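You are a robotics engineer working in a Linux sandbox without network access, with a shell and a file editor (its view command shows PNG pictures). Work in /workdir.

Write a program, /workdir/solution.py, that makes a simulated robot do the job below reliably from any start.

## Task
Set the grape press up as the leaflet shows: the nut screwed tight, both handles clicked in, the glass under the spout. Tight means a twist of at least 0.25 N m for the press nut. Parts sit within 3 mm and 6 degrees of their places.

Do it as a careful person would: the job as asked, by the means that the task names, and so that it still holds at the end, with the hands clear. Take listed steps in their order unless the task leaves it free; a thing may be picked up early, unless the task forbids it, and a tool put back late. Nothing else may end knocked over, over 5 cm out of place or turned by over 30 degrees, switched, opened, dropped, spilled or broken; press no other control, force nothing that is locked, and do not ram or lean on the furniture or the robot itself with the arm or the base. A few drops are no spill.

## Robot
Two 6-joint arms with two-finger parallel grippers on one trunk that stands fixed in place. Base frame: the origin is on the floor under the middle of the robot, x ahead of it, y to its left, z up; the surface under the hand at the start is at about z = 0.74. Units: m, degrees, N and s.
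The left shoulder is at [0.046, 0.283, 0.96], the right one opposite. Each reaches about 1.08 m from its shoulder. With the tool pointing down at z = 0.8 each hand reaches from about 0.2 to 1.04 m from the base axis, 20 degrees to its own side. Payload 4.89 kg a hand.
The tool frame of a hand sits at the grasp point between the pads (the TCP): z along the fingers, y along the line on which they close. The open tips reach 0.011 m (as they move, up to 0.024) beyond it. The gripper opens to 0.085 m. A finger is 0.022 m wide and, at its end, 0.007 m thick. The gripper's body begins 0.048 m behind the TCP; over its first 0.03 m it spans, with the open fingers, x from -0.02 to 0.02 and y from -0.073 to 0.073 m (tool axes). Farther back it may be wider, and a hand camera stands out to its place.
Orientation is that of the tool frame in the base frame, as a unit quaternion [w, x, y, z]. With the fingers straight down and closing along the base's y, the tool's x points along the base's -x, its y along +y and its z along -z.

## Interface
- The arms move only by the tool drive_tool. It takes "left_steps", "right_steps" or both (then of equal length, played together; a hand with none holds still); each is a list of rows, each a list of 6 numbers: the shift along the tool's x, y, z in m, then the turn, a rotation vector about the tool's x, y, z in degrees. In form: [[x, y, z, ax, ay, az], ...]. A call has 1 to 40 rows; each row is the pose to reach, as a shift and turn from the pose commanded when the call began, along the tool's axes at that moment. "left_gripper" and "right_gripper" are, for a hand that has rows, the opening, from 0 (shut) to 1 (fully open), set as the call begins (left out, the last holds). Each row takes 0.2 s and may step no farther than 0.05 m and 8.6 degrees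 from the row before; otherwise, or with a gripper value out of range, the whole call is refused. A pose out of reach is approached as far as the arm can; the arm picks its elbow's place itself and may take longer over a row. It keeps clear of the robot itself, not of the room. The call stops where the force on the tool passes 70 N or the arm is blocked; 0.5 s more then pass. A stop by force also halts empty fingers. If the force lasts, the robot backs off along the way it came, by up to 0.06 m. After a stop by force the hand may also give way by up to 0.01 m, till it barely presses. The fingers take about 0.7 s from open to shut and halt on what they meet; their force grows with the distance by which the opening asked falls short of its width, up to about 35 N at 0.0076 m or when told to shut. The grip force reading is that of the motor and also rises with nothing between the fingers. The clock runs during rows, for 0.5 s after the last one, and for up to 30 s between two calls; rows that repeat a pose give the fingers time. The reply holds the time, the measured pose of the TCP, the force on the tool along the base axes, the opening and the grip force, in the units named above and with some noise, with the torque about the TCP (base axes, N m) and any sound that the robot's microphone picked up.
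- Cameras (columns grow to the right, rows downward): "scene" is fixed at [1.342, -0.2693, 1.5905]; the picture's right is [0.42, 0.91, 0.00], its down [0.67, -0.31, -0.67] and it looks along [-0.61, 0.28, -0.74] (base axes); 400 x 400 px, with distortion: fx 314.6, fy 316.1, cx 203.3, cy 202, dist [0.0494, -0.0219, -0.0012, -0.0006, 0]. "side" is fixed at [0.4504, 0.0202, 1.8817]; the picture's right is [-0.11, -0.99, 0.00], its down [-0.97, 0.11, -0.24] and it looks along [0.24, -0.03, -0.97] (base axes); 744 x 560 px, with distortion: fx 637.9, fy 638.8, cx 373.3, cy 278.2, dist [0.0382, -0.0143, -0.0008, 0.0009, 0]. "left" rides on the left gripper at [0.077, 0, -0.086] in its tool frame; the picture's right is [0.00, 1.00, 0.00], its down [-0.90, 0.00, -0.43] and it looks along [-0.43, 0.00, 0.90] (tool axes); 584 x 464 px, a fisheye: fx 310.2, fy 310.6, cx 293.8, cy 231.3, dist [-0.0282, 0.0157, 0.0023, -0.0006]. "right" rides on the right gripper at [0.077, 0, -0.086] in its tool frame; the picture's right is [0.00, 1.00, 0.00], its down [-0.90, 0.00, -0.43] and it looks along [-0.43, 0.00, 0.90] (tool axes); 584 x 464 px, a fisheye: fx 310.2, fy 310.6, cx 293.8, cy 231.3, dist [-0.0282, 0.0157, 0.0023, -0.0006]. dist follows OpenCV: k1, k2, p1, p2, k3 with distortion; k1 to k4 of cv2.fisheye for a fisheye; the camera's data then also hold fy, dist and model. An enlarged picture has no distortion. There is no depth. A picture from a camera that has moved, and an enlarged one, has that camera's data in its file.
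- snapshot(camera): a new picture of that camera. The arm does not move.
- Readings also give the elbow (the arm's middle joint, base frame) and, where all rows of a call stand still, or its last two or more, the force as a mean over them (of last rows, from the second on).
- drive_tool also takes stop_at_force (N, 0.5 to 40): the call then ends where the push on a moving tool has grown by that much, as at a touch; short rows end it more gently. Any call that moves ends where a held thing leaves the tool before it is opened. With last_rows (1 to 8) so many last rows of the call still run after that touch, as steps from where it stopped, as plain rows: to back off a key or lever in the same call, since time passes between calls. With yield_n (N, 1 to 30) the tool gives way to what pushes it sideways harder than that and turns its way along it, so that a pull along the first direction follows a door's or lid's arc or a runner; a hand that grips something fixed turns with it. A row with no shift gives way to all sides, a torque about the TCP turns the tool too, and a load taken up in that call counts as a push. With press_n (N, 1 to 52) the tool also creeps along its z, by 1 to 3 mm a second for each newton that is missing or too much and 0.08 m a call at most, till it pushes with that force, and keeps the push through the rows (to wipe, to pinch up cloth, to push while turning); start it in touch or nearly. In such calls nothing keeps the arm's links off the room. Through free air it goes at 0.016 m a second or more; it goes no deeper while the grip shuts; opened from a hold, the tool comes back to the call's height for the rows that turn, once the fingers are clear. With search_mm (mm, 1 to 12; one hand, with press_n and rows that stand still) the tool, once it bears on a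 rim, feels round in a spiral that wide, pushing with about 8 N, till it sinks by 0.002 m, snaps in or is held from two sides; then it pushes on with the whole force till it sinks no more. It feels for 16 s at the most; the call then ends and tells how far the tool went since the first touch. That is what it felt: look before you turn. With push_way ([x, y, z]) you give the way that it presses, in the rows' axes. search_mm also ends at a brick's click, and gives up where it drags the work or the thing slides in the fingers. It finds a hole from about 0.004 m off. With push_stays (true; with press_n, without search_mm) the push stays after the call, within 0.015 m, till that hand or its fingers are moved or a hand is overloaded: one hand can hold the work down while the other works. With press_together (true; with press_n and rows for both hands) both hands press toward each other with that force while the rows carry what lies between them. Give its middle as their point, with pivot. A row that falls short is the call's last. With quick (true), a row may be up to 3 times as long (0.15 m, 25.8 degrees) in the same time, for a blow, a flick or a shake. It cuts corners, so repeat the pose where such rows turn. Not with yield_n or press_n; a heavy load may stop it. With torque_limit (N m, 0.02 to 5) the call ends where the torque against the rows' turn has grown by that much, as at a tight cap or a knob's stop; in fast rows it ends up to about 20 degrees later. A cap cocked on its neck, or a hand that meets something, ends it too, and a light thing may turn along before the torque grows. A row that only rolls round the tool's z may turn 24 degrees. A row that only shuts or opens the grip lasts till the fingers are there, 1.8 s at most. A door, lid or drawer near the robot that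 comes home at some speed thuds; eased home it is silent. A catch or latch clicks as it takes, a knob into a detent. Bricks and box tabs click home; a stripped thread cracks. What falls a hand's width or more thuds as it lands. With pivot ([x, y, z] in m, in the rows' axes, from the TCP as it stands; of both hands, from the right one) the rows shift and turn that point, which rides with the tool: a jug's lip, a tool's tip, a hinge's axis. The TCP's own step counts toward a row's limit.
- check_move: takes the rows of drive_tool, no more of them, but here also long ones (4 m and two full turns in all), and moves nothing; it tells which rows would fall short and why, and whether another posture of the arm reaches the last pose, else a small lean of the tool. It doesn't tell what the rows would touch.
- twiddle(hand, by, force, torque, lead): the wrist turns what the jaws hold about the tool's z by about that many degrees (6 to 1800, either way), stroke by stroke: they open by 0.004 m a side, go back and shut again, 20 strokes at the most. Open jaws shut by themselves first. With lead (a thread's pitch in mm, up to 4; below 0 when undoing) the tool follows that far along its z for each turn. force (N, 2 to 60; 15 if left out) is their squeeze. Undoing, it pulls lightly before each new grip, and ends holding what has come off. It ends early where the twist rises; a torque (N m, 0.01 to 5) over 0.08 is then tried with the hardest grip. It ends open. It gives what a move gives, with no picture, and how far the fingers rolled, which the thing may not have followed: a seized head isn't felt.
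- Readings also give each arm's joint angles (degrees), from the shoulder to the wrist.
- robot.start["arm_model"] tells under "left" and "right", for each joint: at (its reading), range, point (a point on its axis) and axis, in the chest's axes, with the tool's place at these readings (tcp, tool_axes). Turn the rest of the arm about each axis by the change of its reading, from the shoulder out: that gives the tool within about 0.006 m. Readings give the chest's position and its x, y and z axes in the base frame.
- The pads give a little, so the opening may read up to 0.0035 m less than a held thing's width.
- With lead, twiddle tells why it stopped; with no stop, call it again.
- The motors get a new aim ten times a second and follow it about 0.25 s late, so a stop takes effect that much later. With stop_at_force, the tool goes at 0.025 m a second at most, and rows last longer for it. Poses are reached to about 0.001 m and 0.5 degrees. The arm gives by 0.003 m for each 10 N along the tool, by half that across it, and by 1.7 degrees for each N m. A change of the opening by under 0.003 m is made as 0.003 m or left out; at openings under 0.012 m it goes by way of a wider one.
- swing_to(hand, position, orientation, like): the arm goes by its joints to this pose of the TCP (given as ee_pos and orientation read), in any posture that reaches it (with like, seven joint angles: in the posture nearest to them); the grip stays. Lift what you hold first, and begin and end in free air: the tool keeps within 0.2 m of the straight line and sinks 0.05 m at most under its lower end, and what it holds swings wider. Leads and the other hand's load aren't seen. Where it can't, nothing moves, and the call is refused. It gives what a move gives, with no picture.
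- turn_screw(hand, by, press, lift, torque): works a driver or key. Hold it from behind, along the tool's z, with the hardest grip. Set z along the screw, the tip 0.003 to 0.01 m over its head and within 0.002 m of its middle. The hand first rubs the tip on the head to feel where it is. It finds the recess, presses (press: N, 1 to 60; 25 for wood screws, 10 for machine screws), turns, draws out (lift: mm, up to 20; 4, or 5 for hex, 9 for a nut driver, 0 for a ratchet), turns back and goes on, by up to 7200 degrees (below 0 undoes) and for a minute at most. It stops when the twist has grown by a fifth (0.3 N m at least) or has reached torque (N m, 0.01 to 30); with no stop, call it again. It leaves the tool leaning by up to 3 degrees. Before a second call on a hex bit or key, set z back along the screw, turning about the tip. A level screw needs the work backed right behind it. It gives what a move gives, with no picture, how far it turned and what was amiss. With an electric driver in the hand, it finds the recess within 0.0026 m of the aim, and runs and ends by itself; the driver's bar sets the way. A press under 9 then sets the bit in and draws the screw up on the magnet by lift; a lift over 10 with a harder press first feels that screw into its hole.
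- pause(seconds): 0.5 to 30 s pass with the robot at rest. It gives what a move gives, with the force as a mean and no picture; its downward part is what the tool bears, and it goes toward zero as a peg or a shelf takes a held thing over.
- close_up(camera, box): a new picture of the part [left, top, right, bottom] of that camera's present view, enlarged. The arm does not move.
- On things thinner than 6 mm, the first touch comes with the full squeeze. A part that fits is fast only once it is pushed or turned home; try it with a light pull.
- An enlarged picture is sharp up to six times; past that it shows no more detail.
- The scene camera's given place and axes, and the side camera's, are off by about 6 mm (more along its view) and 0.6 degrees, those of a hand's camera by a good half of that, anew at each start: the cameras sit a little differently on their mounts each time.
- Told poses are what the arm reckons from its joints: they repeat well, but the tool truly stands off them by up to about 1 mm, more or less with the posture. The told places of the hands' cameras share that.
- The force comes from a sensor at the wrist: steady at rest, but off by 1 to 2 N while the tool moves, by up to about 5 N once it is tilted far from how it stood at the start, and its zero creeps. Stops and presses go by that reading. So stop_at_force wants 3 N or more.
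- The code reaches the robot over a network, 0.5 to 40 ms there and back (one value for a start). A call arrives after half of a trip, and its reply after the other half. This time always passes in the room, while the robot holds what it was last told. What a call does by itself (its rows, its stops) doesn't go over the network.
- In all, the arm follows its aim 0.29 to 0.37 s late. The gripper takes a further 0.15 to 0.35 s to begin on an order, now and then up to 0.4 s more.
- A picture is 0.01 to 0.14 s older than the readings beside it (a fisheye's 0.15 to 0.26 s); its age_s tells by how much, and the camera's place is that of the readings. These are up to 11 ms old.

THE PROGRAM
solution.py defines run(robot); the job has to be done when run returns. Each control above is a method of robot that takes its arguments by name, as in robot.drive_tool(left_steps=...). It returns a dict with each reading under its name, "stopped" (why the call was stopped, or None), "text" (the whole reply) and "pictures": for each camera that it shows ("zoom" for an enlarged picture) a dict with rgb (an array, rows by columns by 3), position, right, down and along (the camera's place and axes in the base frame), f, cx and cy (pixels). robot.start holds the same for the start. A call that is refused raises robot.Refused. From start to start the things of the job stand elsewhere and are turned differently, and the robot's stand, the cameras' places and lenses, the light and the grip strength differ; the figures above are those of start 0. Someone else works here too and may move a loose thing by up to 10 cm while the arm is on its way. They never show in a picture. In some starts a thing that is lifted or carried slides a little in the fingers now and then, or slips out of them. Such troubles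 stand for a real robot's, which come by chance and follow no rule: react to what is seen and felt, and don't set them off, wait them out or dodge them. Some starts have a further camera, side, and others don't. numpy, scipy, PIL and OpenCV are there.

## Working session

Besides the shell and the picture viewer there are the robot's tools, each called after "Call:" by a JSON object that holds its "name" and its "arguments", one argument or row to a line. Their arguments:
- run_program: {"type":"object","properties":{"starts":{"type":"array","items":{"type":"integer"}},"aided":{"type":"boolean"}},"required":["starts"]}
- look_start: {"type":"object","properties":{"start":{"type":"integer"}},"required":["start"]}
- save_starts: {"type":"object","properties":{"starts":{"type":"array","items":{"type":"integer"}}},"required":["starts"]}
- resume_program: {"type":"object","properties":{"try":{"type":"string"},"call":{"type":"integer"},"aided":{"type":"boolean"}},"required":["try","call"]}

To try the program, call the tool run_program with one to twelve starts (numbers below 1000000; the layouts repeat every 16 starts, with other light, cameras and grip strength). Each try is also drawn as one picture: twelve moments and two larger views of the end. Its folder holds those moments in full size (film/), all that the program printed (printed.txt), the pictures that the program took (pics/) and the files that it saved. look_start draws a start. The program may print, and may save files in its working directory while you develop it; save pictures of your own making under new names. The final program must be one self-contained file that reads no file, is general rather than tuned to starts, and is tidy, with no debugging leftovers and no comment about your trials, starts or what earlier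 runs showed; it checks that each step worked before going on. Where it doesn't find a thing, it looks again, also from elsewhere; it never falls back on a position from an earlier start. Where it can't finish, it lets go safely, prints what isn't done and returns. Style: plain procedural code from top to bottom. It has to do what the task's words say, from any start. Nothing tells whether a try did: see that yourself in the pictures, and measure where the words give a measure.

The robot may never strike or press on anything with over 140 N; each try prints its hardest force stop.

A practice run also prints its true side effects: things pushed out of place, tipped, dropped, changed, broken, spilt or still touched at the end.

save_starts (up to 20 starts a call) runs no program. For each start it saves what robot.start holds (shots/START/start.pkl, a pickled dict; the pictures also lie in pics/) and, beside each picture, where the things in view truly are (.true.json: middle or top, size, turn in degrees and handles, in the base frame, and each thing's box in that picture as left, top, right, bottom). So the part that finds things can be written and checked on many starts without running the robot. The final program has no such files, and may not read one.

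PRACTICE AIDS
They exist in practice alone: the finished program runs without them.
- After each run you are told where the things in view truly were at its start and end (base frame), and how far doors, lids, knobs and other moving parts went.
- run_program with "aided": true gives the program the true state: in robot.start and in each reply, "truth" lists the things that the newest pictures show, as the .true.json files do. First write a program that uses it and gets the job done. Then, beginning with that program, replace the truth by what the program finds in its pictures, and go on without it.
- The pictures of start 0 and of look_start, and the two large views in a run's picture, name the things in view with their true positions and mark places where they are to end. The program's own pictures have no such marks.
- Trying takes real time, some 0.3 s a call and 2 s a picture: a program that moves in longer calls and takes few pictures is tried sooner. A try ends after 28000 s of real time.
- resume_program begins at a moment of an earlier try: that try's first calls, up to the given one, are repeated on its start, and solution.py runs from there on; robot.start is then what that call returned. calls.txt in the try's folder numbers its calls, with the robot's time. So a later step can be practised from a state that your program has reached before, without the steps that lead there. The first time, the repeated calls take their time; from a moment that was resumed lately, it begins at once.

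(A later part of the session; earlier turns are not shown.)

```bash
cd /workdir && wc -l src/* && cat build.py
```

```text
   95 src/10_head.py
  124 src/20_mesh.py
   66 src/30_parts.py
   86 src/35_kinds.py
  174 src/40_fit.py
  170 src/45_search.py
  260 src/50_arm.py
  273 src/60_find.py
  360 src/70_hold.py
  307 src/80_steps.py
 1915 total
"""build.py [tail files] [run_dir:label]"""
import sys,glob,pickle,zlib,base64
s=''.join(open(f).read().rstrip('\n')+'\n\n\n' for f in sorted(glob.glob('/workdir/src/*.py')))
state=None
for f in sys.argv[1:]:
    if ':' in f:
        d,l=f.split(':');st=pickle.load(open(f'/workdir/runs/{d}/states.pkl','rb'))[l];print('resume at call',st['calls'])
        state=base64.b64encode(zlib.compress(pickle.dumps(st))).decode()
    else: s+=open(f).read().rstrip('\n')+'\n\n\n'
if len(sys.argv)>1: s+='STATE = %r\n'%state
open('/workdir/solution.py','w').write(s.rstrip('\n')+'\n')
```

```bash
cd /workdir && cat src/10_head.py src/20_mesh.py src/30_parts.py
```

```text
"""Set up the grape press as its leaflet shows.

Every part is known as a small mesh. Its pose is found by matching the mesh's edges with enlarged
pictures of the hand cameras, which are first calibrated on the press itself. Lengths are in metres,
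except in the part drawings, which are in millimetres. A pose is a 4 x 4 matrix.
"""
from collections import Counter
from functools import cache
from itertools import islice, product

import cv2
import numpy as np
from scipy.spatial.transform import Rotation

MM = 0.001
X, Y, UP = np.eye(3)


class Record:
    """A bundle of named values."""

    def __init__(self, **values):
        vars(self).update(values)


def changed(record, **values):
    return Record(**{**vars(record), **values})


# ---------------------------------------------------------------- poses

def turn(vector):
    """The rotation matrix of a rotation vector in degrees."""
    return Rotation.from_rotvec(np.array(vector, float), degrees=True).as_matrix()


def turn_vector(matrix):
    return Rotation.from_matrix(matrix).as_rotvec(degrees=True)


def frame(place=(0, 0, 0), axes=None):
    pose = np.eye(4)
    pose[:3, 3] = place
    if axes is not None:
        pose[:3, :3] = axes
    return pose


def shift(x=0.0, y=0.0, z=0.0):
    return frame((x, y, z))


def spin(x=0.0, y=0.0, z=0.0):
    return frame(axes=turn((x, y, z)))


def raised(pose, height):
    return shift(z=height) @ pose


def inverse(pose):
    return frame(-pose[:3, :3].T @ pose[:3, 3], pose[:3, :3].T)


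def apply(pose, points):
    return np.asarray(points) @ pose[:3, :3].T + pose[:3, 3]


def unit(vector):
    return vector / np.maximum(np.linalg.norm(vector, axis=-1, keepdims=True), 1e-12)


def angle_between(a, b):
    return float(np.degrees(np.arccos(np.clip(unit(a) @ unit(b), -1, 1))))


def heading(vector):
    return float(np.degrees(np.arctan2(vector[1], vector[0])))


def swing(a, b):
    """The smallest rotation that takes direction a to direction b."""
    return turn(unit(np.cross(a, b)) * angle_between(a, b))


def nudged(pose, step):
    """The pose shifted by step[:3] and turned about its own origin by step[3:] (radians)."""
    return frame(pose[:3, 3] + step[:3], turn(np.degrees(step[3:])) @ pose[:3, :3])


def difference(pose, start):
    """The step that nudges start into pose."""
    return np.r_[pose[:3, 3] - start[:3, 3], np.radians(turn_vector(pose[:3, :3] @ start[:3, :3].T))]


# ---------------------------------------------------------------- meshes

def make_bulk(corners, pose, bore=None):
    """The box round these corners; with a bore, the upright ring round them."""
    low, high = corners.min(0), corners.max(0)
    return Record(pose=pose @ frame((low + high) / 2), half=(high - low) / 2, bore=bore)


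def prism(outline, low, high, pose=np.eye(4)):
    """A counter-clockwise outline drawn out along z."""
    n = len(outline)
    corners = np.array([(x, y, z) for z in (low, high) for x, y in outline]) * MM
    faces = [list(range(n))[::-1], list(range(n, 2 * n))]
    faces += [[i, (i + 1) % n, (i + 1) % n + n, i + n] for i in range(n)]
    return apply(pose, corners), faces, make_bulk(corners, pose)


def cuboid(x0, x1, y0, y1, z0, z1, pose=np.eye(4)):
    (x0, x1), (y0, y1) = sorted((x0, x1)), sorted((y0, y1))
    return prism([(x0, y0), (x1, y0), (x1, y1), (x0, y1)], z0, z1, pose)


def strut(start, end, width, depth, pose=np.eye(4)):
    """A bar between two points (y, z), width wide along x."""
    along = np.r_[0, np.subtract(end, start)]
    axes = frame(np.r_[0, start] * MM, spin(x=np.degrees(np.arctan2(-along[1], along[2])))[:3, :3])
    return cuboid(-width / 2, width / 2, -depth / 2, depth / 2, 0, np.linalg.norm(along), pose @ axes)


def lathe(profile, x=0.0, y=0.0, sides=24):
    """A counter-clockwise loop of (radius, height) turned about an upright axis."""
    angles = np.arange(sides) * 2 * np.pi / sides
    corners = np.array([(x + r * np.cos(a), y + r * np.sin(a), z) for r, z in profile for a in angles]) * MM
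    faces = []
    for i in range(len(profile)):
        j = (i + 1) % len(profile)
        if profile[i][0] or profile[j][0]:
            faces += [[i * sides + k, i * sides + (k + 1) % sides, j * sides + (k + 1) % sides, j * sides + k]
                      for k in range(sides)]
    return corners, faces, make_bulk(corners, np.eye(4), min(r for r, _ in profile) * MM)


def tube(inner, outer, low, high, x=0.0, y=0.0, sides=24):
    return lathe([(inner, low), (outer, low), (outer, high), (inner, high)], x, y, sides)


def skin_points(ends, triangles, area):
    """Points a few millimetres apart along the edges and over the faces."""
    spacing = max(4 * MM, np.sqrt(area.sum() / 6000))
    lines = [np.linspace(a, b, int(np.linalg.norm(b - a) / spacing) + 2) for a, b in ends]
    chance = np.random.default_rng(0)
    which = chance.choice(len(area), int(area.sum() / spacing ** 2), p=area / area.sum())
    faces = (chance.dirichlet((1, 1, 1), len(which))[:, :, None] * triangles[which]).sum(1)
    points = np.concatenate(lines + [faces])
    return points[np.unique(np.round(points / spacing * 1.5), axis=0, return_index=True)[1]]


def mesh(*solids, clear=False):
    """The edges (with the normals of their two faces), triangles, skin and bulks of some solids."""
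    ends, normals, triangles = [], [], []
    for corners, faces, _ in solids:
        beside = {}
        for face in faces:
            loop = corners[face]
            after = np.roll(loop, -1, 0)
            normal = unit(np.cross(loop, after).sum(0))
            for a, b in zip(face, face[1:] + face[:1]):
                beside.setdefault((min(a, b), max(a, b)), []).append(normal)
            if len(face) == 4:
                triangles += [loop[[0, 1, 2]], loop[[0, 2, 3]]]
            else:
                triangles += [np.array([loop.mean(0), a, b]) for a, b in zip(loop, after)]
        for pair, both in beside.items():
            if len(both) == 2:
                ends.append(corners[list(pair)])
                normals.append(both)
    ends, normals, triangles = np.array(ends), np.array(normals), np.array(triangles)
    area = np.linalg.norm(np.cross(triangles[:, 1] - triangles[:, 0], triangles[:, 2] - triangles[:, 0]), axis=1) / 2
    crease = (normals[:, 0] * normals[:, 1]).sum(1) < 0.6
    corners = np.unique(ends.reshape(-1, 3), axis=0)
    middle = (corners.min(0) + corners.max(0)) / 2
    return Record(ends=ends, normals=normals, crease=crease, triangles=triangles[area > 1e-9], clear=clear,
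                  corners=corners, middle=middle, radius=np.linalg.norm(corners - middle, axis=1).max(),
                  skin=np.concatenate([corners, skin_points(ends[crease], triangles, area)]),
                  bulks=[bulk for _, _, bulk in solids])


def joined(things):
    """One mesh, for matching only, of several things at their poses."""
    return Record(ends=np.concatenate([apply(thing.pose, thing.model.ends) for thing in things]),
                  normals=np.concatenate([thing.model.normals @ thing.pose[:3, :3].T for thing in things]),
                  triangles=np.concatenate([apply(thing.pose, thing.model.triangles) for thing in things]),
                  crease=np.concatenate([thing.model.crease for thing in things]), clear=False)


def centre_of(thing):
    return apply(thing.pose, thing.model.middle)


def depth_outside(bulk, points):
    """The distance from a bulk of points given in its frame; below zero inside it."""
    beyond = np.abs(points) - bulk.half
    if bulk.bore is not None:
        radius = np.hypot(points[:, 0], points[:, 1])
        beyond[:, 0] = np.maximum(radius - bulk.half[0], bulk.bore - radius if bulk.bore else -1)
        beyond[:, 1] = -1
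    outside = np.maximum(beyond, 0)
    return np.sqrt(np.einsum("ij,ij->i", outside, outside)) + np.minimum(np.maximum.reduce(beyond.T), 0)


def clearance(points, things, limit):
    """How near the points come to the things, told up to limit."""
    low, high = points.min(0) - limit, points.max(0) + limit
    for thing in things:
        centre = apply(thing.pose, thing.model.middle)
        if np.linalg.norm(centre - np.clip(centre, low, high)) > thing.model.radius:
            continue
        local = apply(inverse(thing.pose), points)
        local = local[((local > thing.model.corners.min(0) - limit) & (local < thing.model.corners.max(0) + limit)).all(1)]
        for bulk in thing.model.bulks if len(local) else ():
            limit = min(limit, depth_outside(bulk, apply(inverse(bulk.pose), local)).min())
    return limit


# ---------------------------------------------------------------- drawings

TABLE_HEIGHT = 0.74
BOARD_HEIGHT = 0.012
ALONG_Y = frame(axes=[[1, 0, 0], [0, 0, -1], [0, 1, 0]])
ALONG_X = frame(axes=[[0, 0, 1], [1, 0, 0], [0, 1, 0]])
BOTH = (1, -1)

BASE = cuboid(-100, 170, -95, 95, 0, 14)
TRAY = lathe([(0, 75.5), (86.9, 75.5), (86.9, 92), (82.8, 92), (82.8, 78.3), (0, 78.3)], sides=48)
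SPOUT = prism([(-17.8, 74.6), (17.8, 74.6), (17.8, 92), (15.1, 92), (15.1, 78.3), (-15.1, 78.3), (-15.1, 92),
               (-17.8, 92)], 86, 111.7, ALONG_X)
POSTS = [cuboid(x, x + 3.8, 10.7 * side, 17.8 * side, 78, 96) for x in (86.6, 94.6) for side in BOTH]
RIBS = [cuboid(48 * side, 58 * side, -2.9, 2.9, 120, 145.8) for side in BOTH]
SPINDLE = lathe([(0, 120), (5.95, 120), (5.95, 221), (4.3, 225.7), (0, 225.7)], sides=16)
GRAPES = tube(0, 59, 78, 120)
BASKET = tube(58, 66, 78, 146, sides=48)
STAVES = [cuboid(58.1, 65.7, -6.4, 6.4, 78, 145.8, spin(z=15 * k)) for k in range(24)]
HOOPS = [tube(65.9, 66.5, low, low + 11.5, sides=48) for low in (88.3, 124.4)]

TABLE = mesh(cuboid(-2000, 2000, -2000, 2000, -200, 0))
PRESS = mesh(BASE, TRAY, SPOUT, SPINDLE, GRAPES, BASKET, *RIBS, *POSTS, tube(0, 80, 14, 76))
FINE_PRESS = mesh(TRAY, SPOUT, SPINDLE, GRAPES, *RIBS, *POSTS, *STAVES, *HOOPS)
BOARD = mesh(cuboid(-145, 145, -130, 130, 0, 12))
SLANT = shift(z=3 * MM) @ spin(y=28)
LEAFLET = changed(mesh(cuboid(0, 4, -210, 210, 0, 300, SLANT)), bulks=mesh(cuboid(-6, 70, -215, 215, 0, 305, SLANT)).bulks)
LEAFLET_TOP = mesh(cuboid(0, 4, -210, 210, 38, 300, SLANT))
PRESS_TOP = mesh(TRAY, BASKET)
STAND = mesh(tube(4.7, 13, 0, 16))
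HOLDER = mesh(*[cuboid(2.2 * side, 10.2 * side, -18, 18, 0, 12) for side in BOTH])

GRATE = mesh(cuboid(-1.3, 1.3, -13.9, 13.9, 0.1, 20), cuboid(-1.9, 1.9, -8.4, 8.4, 20, 37.9))
HALF_BOARD = mesh(prism([(56.2 * np.cos(a), 56.2 * np.sin(a)) for a in np.linspace(0.076, np.pi - 0.076, 17)]
                        + [(-9, 4.3), (-4.9, 8.2), (4.9, 8.2), (9, 4.3)], 0, 12),
                  cuboid(-39.4, 39.4, 18.3, 35.2, 12, 27.9))
NOTCHED_END = [(16.35, -8.85), (16.35, -3.05), (37.15, -3.05), (37.15, -8.85), (47.85, -8.85), (47.85, 8.85)]
BLOCK = mesh(prism(NOTCHED_END + [(-x, z) for x, z in NOTCHED_END[::-1]], -8.85, 8.85, ALONG_Y))
PLATE = mesh(tube(7, 40, 0, 6, sides=32), tube(7, 16, 6, 20))
NUT = mesh(lathe([(6.6, 2.2), (8, 0), (15.1, 0), (15.1, 24), (6.6, 24)]),
           *[cuboid(14.5 * side, 40 * side, -4.9, 4.9, 7, 19) for side in BOTH],
           *[lathe([(4.5, 4), (9.5, 4), (9.5, 22), (6, 22), (4.5, 19.2)], 48 * side) for side in BOTH])
HANDLE = mesh(lathe([(0, -28), (2.8, -28), (4, -25.3), (4, -14), (8, -14), (8, -10), (6.6, -5.7), (9.5, 4), (9.5, 20),
                     (5, 26), (0, 26)]))
GLASS = mesh(lathe([(0, 0), (23, 0), (27, 52), (25, 52), (21, 5), (0, 5)], sides=32), clear=True)


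def tip_reach(opening):
    """How far the finger tips stand beyond the TCP at this opening."""
    return np.sqrt(0.0575 ** 2 - (opening / 2 - 0.0057) ** 2) - 0.033


@cache
def gripper(opening):
    """The hand with its camera in the tool's frame, for an opening in whole millimetres."""
    gap, tip = opening / 2, tip_reach(opening * MM) / MM
    fingers = []
    for side in (np.eye(4), spin(z=180)):
        fingers += [cuboid(-11, 11, gap, gap + 7.5, tip - 37.5, tip, side),
                    cuboid(-8, 8, gap + 7, gap + 13, tip - 40, tip - 6, side),
                    cuboid(-14, 14, gap + 2, gap + 32, tip - 52, tip - 38, side),
                    strut((gap + 25, tip - 46), (58, -78), 28, 20, side),
                    strut((gap + 7.5, tip - 42), (13, -80), 39, 12, side)]
    hand = mesh(*fingers, cuboid(-19.5, 19.5, -42, 42, -100, -48), tube(0, 38, -200, -98, sides=12),
                cuboid(-55, -30, -18, 18, -122, -82), cuboid(64, 101, -17, 17, -116, -78), cuboid(30, 80, -8, 8, -128, -100))
    hand.screens = mesh(*fingers).triangles
    return hand
```

```bash
cd /workdir && cat src/35_kinds.py src/40_fit.py
```

```text
# ---------------------------------------------------------------- kinds of things

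def make_grips(point, closing, approach, width, bites, pitches, slides=(0,), cost=0):
    """Ways to hold a part round a point (mm). The fingers' foremost corners go a bite beyond that point,
    are pitched about the closing direction, and may slide along the part."""
    grips = []
    along = np.cross(closing, approach)
    for bite, pitch, slide, side in product(bites, pitches, slides, BOTH):
        way, slope = turn(closing * pitch) @ approach, np.radians(max(abs(pitch), 0.01))
        chord = (min(bite / np.tan(slope), 22 / np.cos(slope) - bite * np.tan(slope)) - bite * np.tan(slope)) / 2
        tips = (point + (slide + np.sign(pitch) * (11 * np.cos(slope) - chord)) * along
                + (bite - 11 * np.sin(slope)) * approach)
        axes = np.array([np.cross(side * closing, way), side * closing, way]).T
        grips.append(Record(pose=frame(tips * MM - way * tip_reach(width * MM), axes), width=width * MM,
                            cost=cost + abs(pitch) / 25 + abs(slide) / 16 + (max(bites) - bite) / 8))
    return grips


def rolled_over(height, x=0, y=0):
    """A turn about a level axis at this height (mm)."""
    return shift(z=height * MM) @ spin(x, y) @ shift(z=-height * MM)


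def make_kind(name, model, count=1, rests=((0, 0, 0, 360),), leans=(), twins=(), least=0.5, ways=1, grips=()):
    """A sort of thing. A rest is a usual way of lying: turns about x and y, and the range of headings to try;
    tumbles are all the others. Twins are turns after which it looks much the same; in so many ways about its z
    it is the same. It counts as seen where at least that share of its edges is borne out."""
    tumbles = [(tilt * np.cos(way), tilt * np.sin(way), 0, 360) for tilt in np.arange(20, 170, 20)
               for way in np.linspace(0, 2 * np.pi / ways, int(17 * np.sin(np.radians(tilt)) / ways) + 1, endpoint=False)]
    return Record(name=name, model=model, count=count, rests=rests, tumbles=tumbles, leans=leans, twins=twins,
                  least=least, grips=grips, alike=[spin(z=360 * k / ways) for k in range(ways)])


ROUND = (0, 0, 0, 1)
OBLONG = (0, 0, 0, 180)
LYING = (0, 90, 0, 360)
PRESS_KIND = make_kind("press", PRESS, least=0.3)
LEAFLET_KIND = make_kind("leaflet", LEAFLET, 1, [(0, 0, -30, 30)], least=0.2)
BOARD_KIND = make_kind("parts board", BOARD, 2, [OBLONG], least=0.25)
STAND_KIND = make_kind("stand", STAND, 2, [ROUND])
HOLDER_KIND = make_kind("grate's holder", HOLDER, 1, [OBLONG], least=0.45)
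GRATE_KIND = make_kind(
    "grate", GRATE, 1, [LYING], (10,), least=0.42, ways=2,
    grips=make_grips((0, 0, 31), Y, -UP, 18, (7,), (0, 10, 20, 30))
    + make_grips((2, 0, 32), Y, -X, 18, (2.8,), (0, -30, -45), cost=2)
    + make_grips((1.3, 0, 8), Y, -X, 28, (1.6,), (0, 30, 45), cost=3))
HALF_KIND = make_kind(
    "half round board", HALF_BOARD, 2, [(0, 0, 0, 360), (0, 180, 0, 360)], (10, 20), [rolled_over(6, y=180)],
    grips=make_grips((0, 26.75, 22), Y, -UP, 18, (4, 7), (0, 15, -15, 25, -25, 35, -35), (0, 10, -10, 20, -20))
    + make_grips((0, 30.3, 4), Y, UP, 52, (6,), (0, 25, -25, 45, -45), cost=2)
    + make_grips((0, 48, 6), UP, -Y, 12, (6,), (0, 35, -35), (0, 18, -18), cost=3)
    + make_grips((0, 10, 6), UP, Y, 12, (5,), (0, 35, -35), (30, -30), cost=2)
    + [grip for side in BOTH for grip in make_grips((49 * side, 12, 6), UP, -side * X, 12, (6,), (0, 35, -35), cost=3)])
BLOCK_KIND = make_kind(
    "notched block", BLOCK, 4, [OBLONG], (10,), [spin(x=90 * k) for k in (1, 2, 3)], least=0.45, ways=2,
    grips=make_grips((0, 0, 4), Y, -UP, 18, (4, 9), (0, 15, 25, 35, 45), (0, -10, -20, -30))
    + make_grips((0, 0, 9), Y, -UP, 18, (4.5, 12), (0, 25, -25), (0, -40), cost=2)
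    + make_grips((0, 9, 0), UP, -Y, 18, (4.5, 12), (0, 30, -30), (0, 41, -41), cost=2)
    + make_grips((0, 0, -9), Y, UP, 18, (4.5, 12), (0, 30, -30), (0, 41), cost=2))
PLATE_KIND = make_kind(
    "thrust plate", PLATE, 1, [ROUND, (180, 0, 0, 1)], (9, 17), [rolled_over(3, x=180)], least=0.45, ways=18,
    grips=make_grips((0, 0, 14), Y, -UP, 32, (5,), (0, 15, 30))
    + make_grips((0, 0, 3), Y, UP, 80, (6,), (0, 25, 45), cost=2)
    + make_grips((32, 0, 3), UP, -X, 6, (6,), (0,), cost=3))
NUT_KIND = make_kind(
    "nut", NUT, 1, [OBLONG, (90, 0, 0, 360)], (12, 25), [rolled_over(13, x=180)], ways=2,
    grips=make_grips((0, 0, 14), Y, -UP, 30.4, (8,), (0, 12, 24))
    + make_grips((0, 0, 18), Y, -UP, 30.4, (4,), (0, 24), cost=1)
    + make_grips((0, 0, 5), Y, UP, 30.4, (4,), (0, 24, 40), cost=2)
    + make_grips((48, 0, 12), Y, UP, 19, (6,), (0, 30, -30), cost=3)
    + make_grips((48, 0, 14), Y, -UP, 19, (6,), (0, 30, -30), cost=4)
    + [grip for side in BOTH for grip in make_grips((48, 0, 13), UP, side * Y, 18, (6,), (0, 30, -30), cost=3)])
HANDLE_KIND = make_kind(
    "handle", HANDLE, 2, [LYING], (18,), [spin(x=180)], least=0.42, ways=24,
    grips=make_grips((0, 0, 12), Y, -X, 19, (6.5,), (-30, -45, -60), cost=-1)
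    + make_grips((0, 0, 12), Y, -UP, 19, (8,), (0, 20))
    + make_grips((0, 0, 12), Y, -X, 19, (6.5,), (0, 20), cost=2)
    + make_grips((0, 0, -1), UP, -X, 54, (6,), (0,), (0, 7, -7), cost=3)
    + make_grips((0, 0, -12), Y, -X, 16, (5,), (0, 30), (0, -7), cost=4))
GLASS_KIND = make_kind(
    "glass", GLASS, 1, [ROUND, (0, 86, 0, 360)], (12, 25), [rolled_over(26, x=180)], least=0.38, ways=18,
    grips=make_grips((0, 0, 44), Y, -UP, 53, (14,), (0, 15, 30, 45))
    + make_grips((0, 0, 38), Y, -X, 52, (8,), (0, -30, -45), cost=2)
    + make_grips((0, 0, 8), Y, UP, 48, (10,), (0, 25, 45), cost=2))
PART_KINDS = (GRATE_KIND, HALF_KIND, BLOCK_KIND, PLATE_KIND, NUT_KIND, HANDLE_KIND, GLASS_KIND)
SEARCH_ORDER = (HALF_KIND, PLATE_KIND, NUT_KIND, STAND_KIND, HOLDER_KIND, BLOCK_KIND, HANDLE_KIND, GLASS_KIND, GRATE_KIND)
# ---------------------------------------------------------------- matching meshes with pictures

def camera_pose(picture):
    axes = np.array([picture["right"], picture["down"], picture["along"]]).T
    return frame(picture["position"], Rotation.from_matrix(axes).as_matrix())


def make_view(picture):
    """An enlarged picture with its camera and its sharp colour gradients."""
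    rgb = picture["rgb"].astype(np.float32)
    sharp = cv2.GaussianBlur(rgb, (0, 0), 0.9) - cv2.GaussianBlur(rgb, (0, 0), 3.5)
    dx = cv2.Sobel(sharp, cv2.CV_32F, 1, 0, scale=1 / 8)
    dy = cv2.Sobel(sharp, cv2.CV_32F, 0, 1, scale=1 / 8)
    grain = float(np.percentile(np.sqrt((dx ** 2 + dy ** 2).sum(2))[::3, ::3], 35))
    return Record(rgb=picture["rgb"], dx=dx, dy=dy, floor=0.35 + 1.6 * grain, camera=camera_pose(picture),
                  f=picture["f"], centre=np.array([picture["cx"], picture["cy"]]), screens=np.zeros((0, 3, 3)))


def project(view, points):
    local = apply(inverse(view.camera), points)
    return local[..., :2] / np.maximum(local[..., 2:], 1e-3) * view.f + view.centre


def rays(view, pixels):
    flat = (np.asarray(pixels, float) - view.centre) / view.f
    return np.concatenate([flat, np.ones(flat.shape[:-1] + (1,))], -1) @ view.camera[:3, :3].T


def on_level(view, pixels, height):
    """Where the rays through these pixels meet a level plane."""
    way, eye = rays(view, pixels), view.camera[:3, 3]
    return eye + way * (height - eye[2]) / np.minimum(way[..., 2:], -1e-3)


def in_picture(view, pixels, margin=3):
    size = np.array(view.rgb.shape[1::-1])
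    return ((pixels > margin) & (pixels < size - 1 - margin)).all(-1)


def hidden(eye, points, triangles, slack=0.7 * MM):
    """Which points lie behind one of the triangles, seen from the eye."""
    triangles = triangles - eye
    a, b, c = triangles[:, 0], triangles[:, 1], triangles[:, 2]
    volume = (a * np.cross(b, c)).sum(1)
    front = volume < -1e-12
    if not front.any() or not len(points):
        return np.zeros(len(points), bool)
    way = (points - eye).astype(np.float32)
    u, v, w = (way @ (np.cross(p[front], q[front]) / volume[front, None]).T.astype(np.float32)
               for p, q in ((b, c), (c, a), (a, b)))
    limit = 1 + slack / np.linalg.norm(way, axis=1, keepdims=True)
    return ((np.minimum(np.minimum(u, v), w) >= 0) & (u + v + w > limit)).any(1)


def edge_points(view, model, pose, count):
    """Evenly spread points on the model's visible edges, and their directions, in the model's frame."""
    eye = apply(inverse(pose), view.camera[:3, 3])
    sight = unit(eye - model.ends.mean(1))
    facing = (model.normals * sight[:, None]).sum(2) > 0
    shown = (facing[:, 0] != facing[:, 1]) | (model.crease & (facing[:, 0] | model.clear))
    ends = model.ends[shown]
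    pixels = project(view, apply(pose, ends))
    lengths = np.minimum(np.linalg.norm(pixels[:, 1] - pixels[:, 0], axis=1), 1000) + 1e-6
    total = np.cumsum(lengths)
    count = int(min(count, total[-1] / 2.5)) + 1
    marks = (np.arange(count) + 0.5) * total[-1] / count
    which = np.searchsorted(total, marks)
    along = ends[which, 1] - ends[which, 0]
    points = ends[which, 1] - along * ((total[which] - marks) / lengths[which])[:, None]
    keep = in_picture(view, project(view, apply(pose, points)))
    if not model.clear:
        keep[keep] = ~hidden(eye, points[keep], model.triangles)
    keep[keep] = ~hidden(view.camera[:3, 3], apply(pose, points[keep]), view.screens)
    return points[keep], unit(along[keep])


def edge_search(view, pose, points, directions, reach):
    """The picture's edges across each point: their offsets in pixels and strengths from 0 to 1."""
    pixels = project(view, apply(pose, points))
    tangent = unit(project(view, apply(pose, points + directions * 1e-4)) - pixels)
    normal = tangent[:, ::-1] * (1, -1)
    steps = np.arange(-reach - 1, reach + 2)
    line = pixels[:, None] + steps[None, :, None] * normal[:, None]
    dx = dy = 0
    for slide in (-2.2, 0, 2.2):
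        at = (line + slide * tangent[:, None]).astype(np.float32)
        dx = dx + cv2.remap(view.dx, at, None, cv2.INTER_LINEAR) / 3
        dy = dy + cv2.remap(view.dy, at, None, cv2.INTER_LINEAR) / 3
    nx, ny = normal.T.astype(np.float32)[:, :, None, None]
    across = np.sqrt(((dx * nx + dy * ny) ** 2).sum(2))
    askew = np.sqrt(((dx * ny - dy * nx) ** 2).sum(2))
    before, middle, after = across[:, :-2], across[:, 1:-1], across[:, 2:]
    around = cv2.dilate(across, np.ones((1, 9), np.uint8))[:, 1:-1]
    peak = (middle >= before) & (middle > after) & (middle > 0.25 * around)
    offsets = steps[1:-1] + np.clip(0.5 * (before - after) / np.minimum(before + after - 2 * middle, -1e-6), -0.5, 0.5)
    clean = np.maximum(middle - 1.5 * askew[:, 1:-1], 0)
    strength = peak * clean ** 2 / (clean ** 2 + view.floor ** 2) * np.sqrt(middle / (around + 1e-6))
    return pixels, normal, offsets, strength


def edge_pull(view, pose, points, found, blur):
    """How far, how surely and by what motion each point is drawn to the edges found near it."""
    pixels, normal, offsets, strength = found
    world = apply(pose, points)
    gap = offsets - ((project(view, world) - pixels) * normal).sum(1)[:, None]
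    share = strength * np.exp(-0.5 * (gap / blur) ** 2)
    total = share.sum(1)
    local = apply(inverse(view.camera), world)
    slope = np.c_[normal, -(normal * local[:, :2]).sum(1) / local[:, 2]] * view.f / local[:, 2:]
    push = slope @ view.camera[:3, :3].T
    by_pose = np.c_[push, np.cross(world - pose[:3, 3], push)]
    by_camera = -np.c_[slope, np.cross(local, slope)]
    return (share * gap).sum(1) / (total + 1e-9), total / (total + 0.25), np.c_[by_pose, by_camera]


def blur_stages(views, pose, reach):
    """Ever smaller blurs (in pixels), beginning with one that bridges an error of reach."""
    scale = sum(view.f / np.linalg.norm(view.camera[:3, 3] - pose[:3, 3]) for view in views) / max(len(views), 1)
    first = max(reach * scale * 0.6, 1.5)
    return np.geomspace(first, 1.0, int(np.ceil(np.log(first) / np.log(1.9))) + 1)


def fit_pose(views, model, start, reach, spread=(20, 20, 20, 30, 30, 30), count=260, calibrate=False):
    """The pose near start at which the model's edges lie on those of the views.

    spread tells how far start may be off along and about the frame's axes, in mm and degrees.
    With calibrate, the views' camera is moved on its mount as well.
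    """
    spread = np.r_[spread, (8, 8, 8, 1, 1, 1) if calibrate else np.full(6, 1e-4)]
    stiffness = 1 / (spread * np.tile([MM] * 3 + [np.radians(1)] * 3, 2)) ** 2
    pose = start
    for blur in blur_stages(views, start, reach):
        seen = []
        for view in views:
            points, directions = edge_points(view, model, pose, count)
            if len(points) > 5:
                seen.append((view, points, edge_search(view, pose, points, directions, int(2.5 * blur) + 3)))
        for _ in range(6):
            matrix, side = np.diag(stiffness), -stiffness * np.r_[difference(pose, start), np.zeros(6)]
            for view, points, found in seen:
                gap, weight, slopes = edge_pull(view, pose, points, found, blur)
                weighted = slopes.T * weight * 40 / (260 * blur ** 2)
                matrix, side = matrix + weighted @ slopes, side + weighted @ gap
            step = 1.3 * np.linalg.solve(matrix, side)
            pose = nudged(pose, step[:6])
            for view in views if calibrate else ():
                view.camera = view.camera @ nudged(np.eye(4), step[6:])
    return pose


def edge_marks(views, model, pose, count, slack):
    """For points on the model's visible edges: how well the views bear them out (0 to 1), and their directions."""
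    marks, lines = np.zeros(0), np.zeros((0, 3))
    for view in views:
        points, directions = edge_points(view, model, pose, count)
        if len(points) > 5:
            _, _, offsets, strength = edge_search(view, pose, points, directions, 5)
            marks = np.r_[marks, (strength * np.exp(-0.5 * (offsets / slack) ** 2)).max(1)]
            lines = np.r_[lines, directions]
    return marks, lines


def evidence(views, model, pose):
    """The length of the edges that the views bear out, less some for those that they don't."""
    return (edge_marks(views, model, pose, 3000, 1.6)[0] - 0.3).sum()


def support(views, model, pose, count=300, slack=1.3):
    """The share of the model's visible edges that the views bear out, for the direction in which it is least."""
    marks, lines = edge_marks(views, model, pose, count, slack)
    across = np.eye(3) - lines[:, :, None] * lines[:, None]
    borne = np.tensordot(marks, across, 1) + 3 * np.eye(3) * marks.sum() / (len(marks) + 1)
    weakest = np.linalg.eigvals(np.linalg.solve(across.sum(0) + 3 * np.eye(3), borne)).real.min()
    return float(weakest * min(len(marks) / 60, 1))
```

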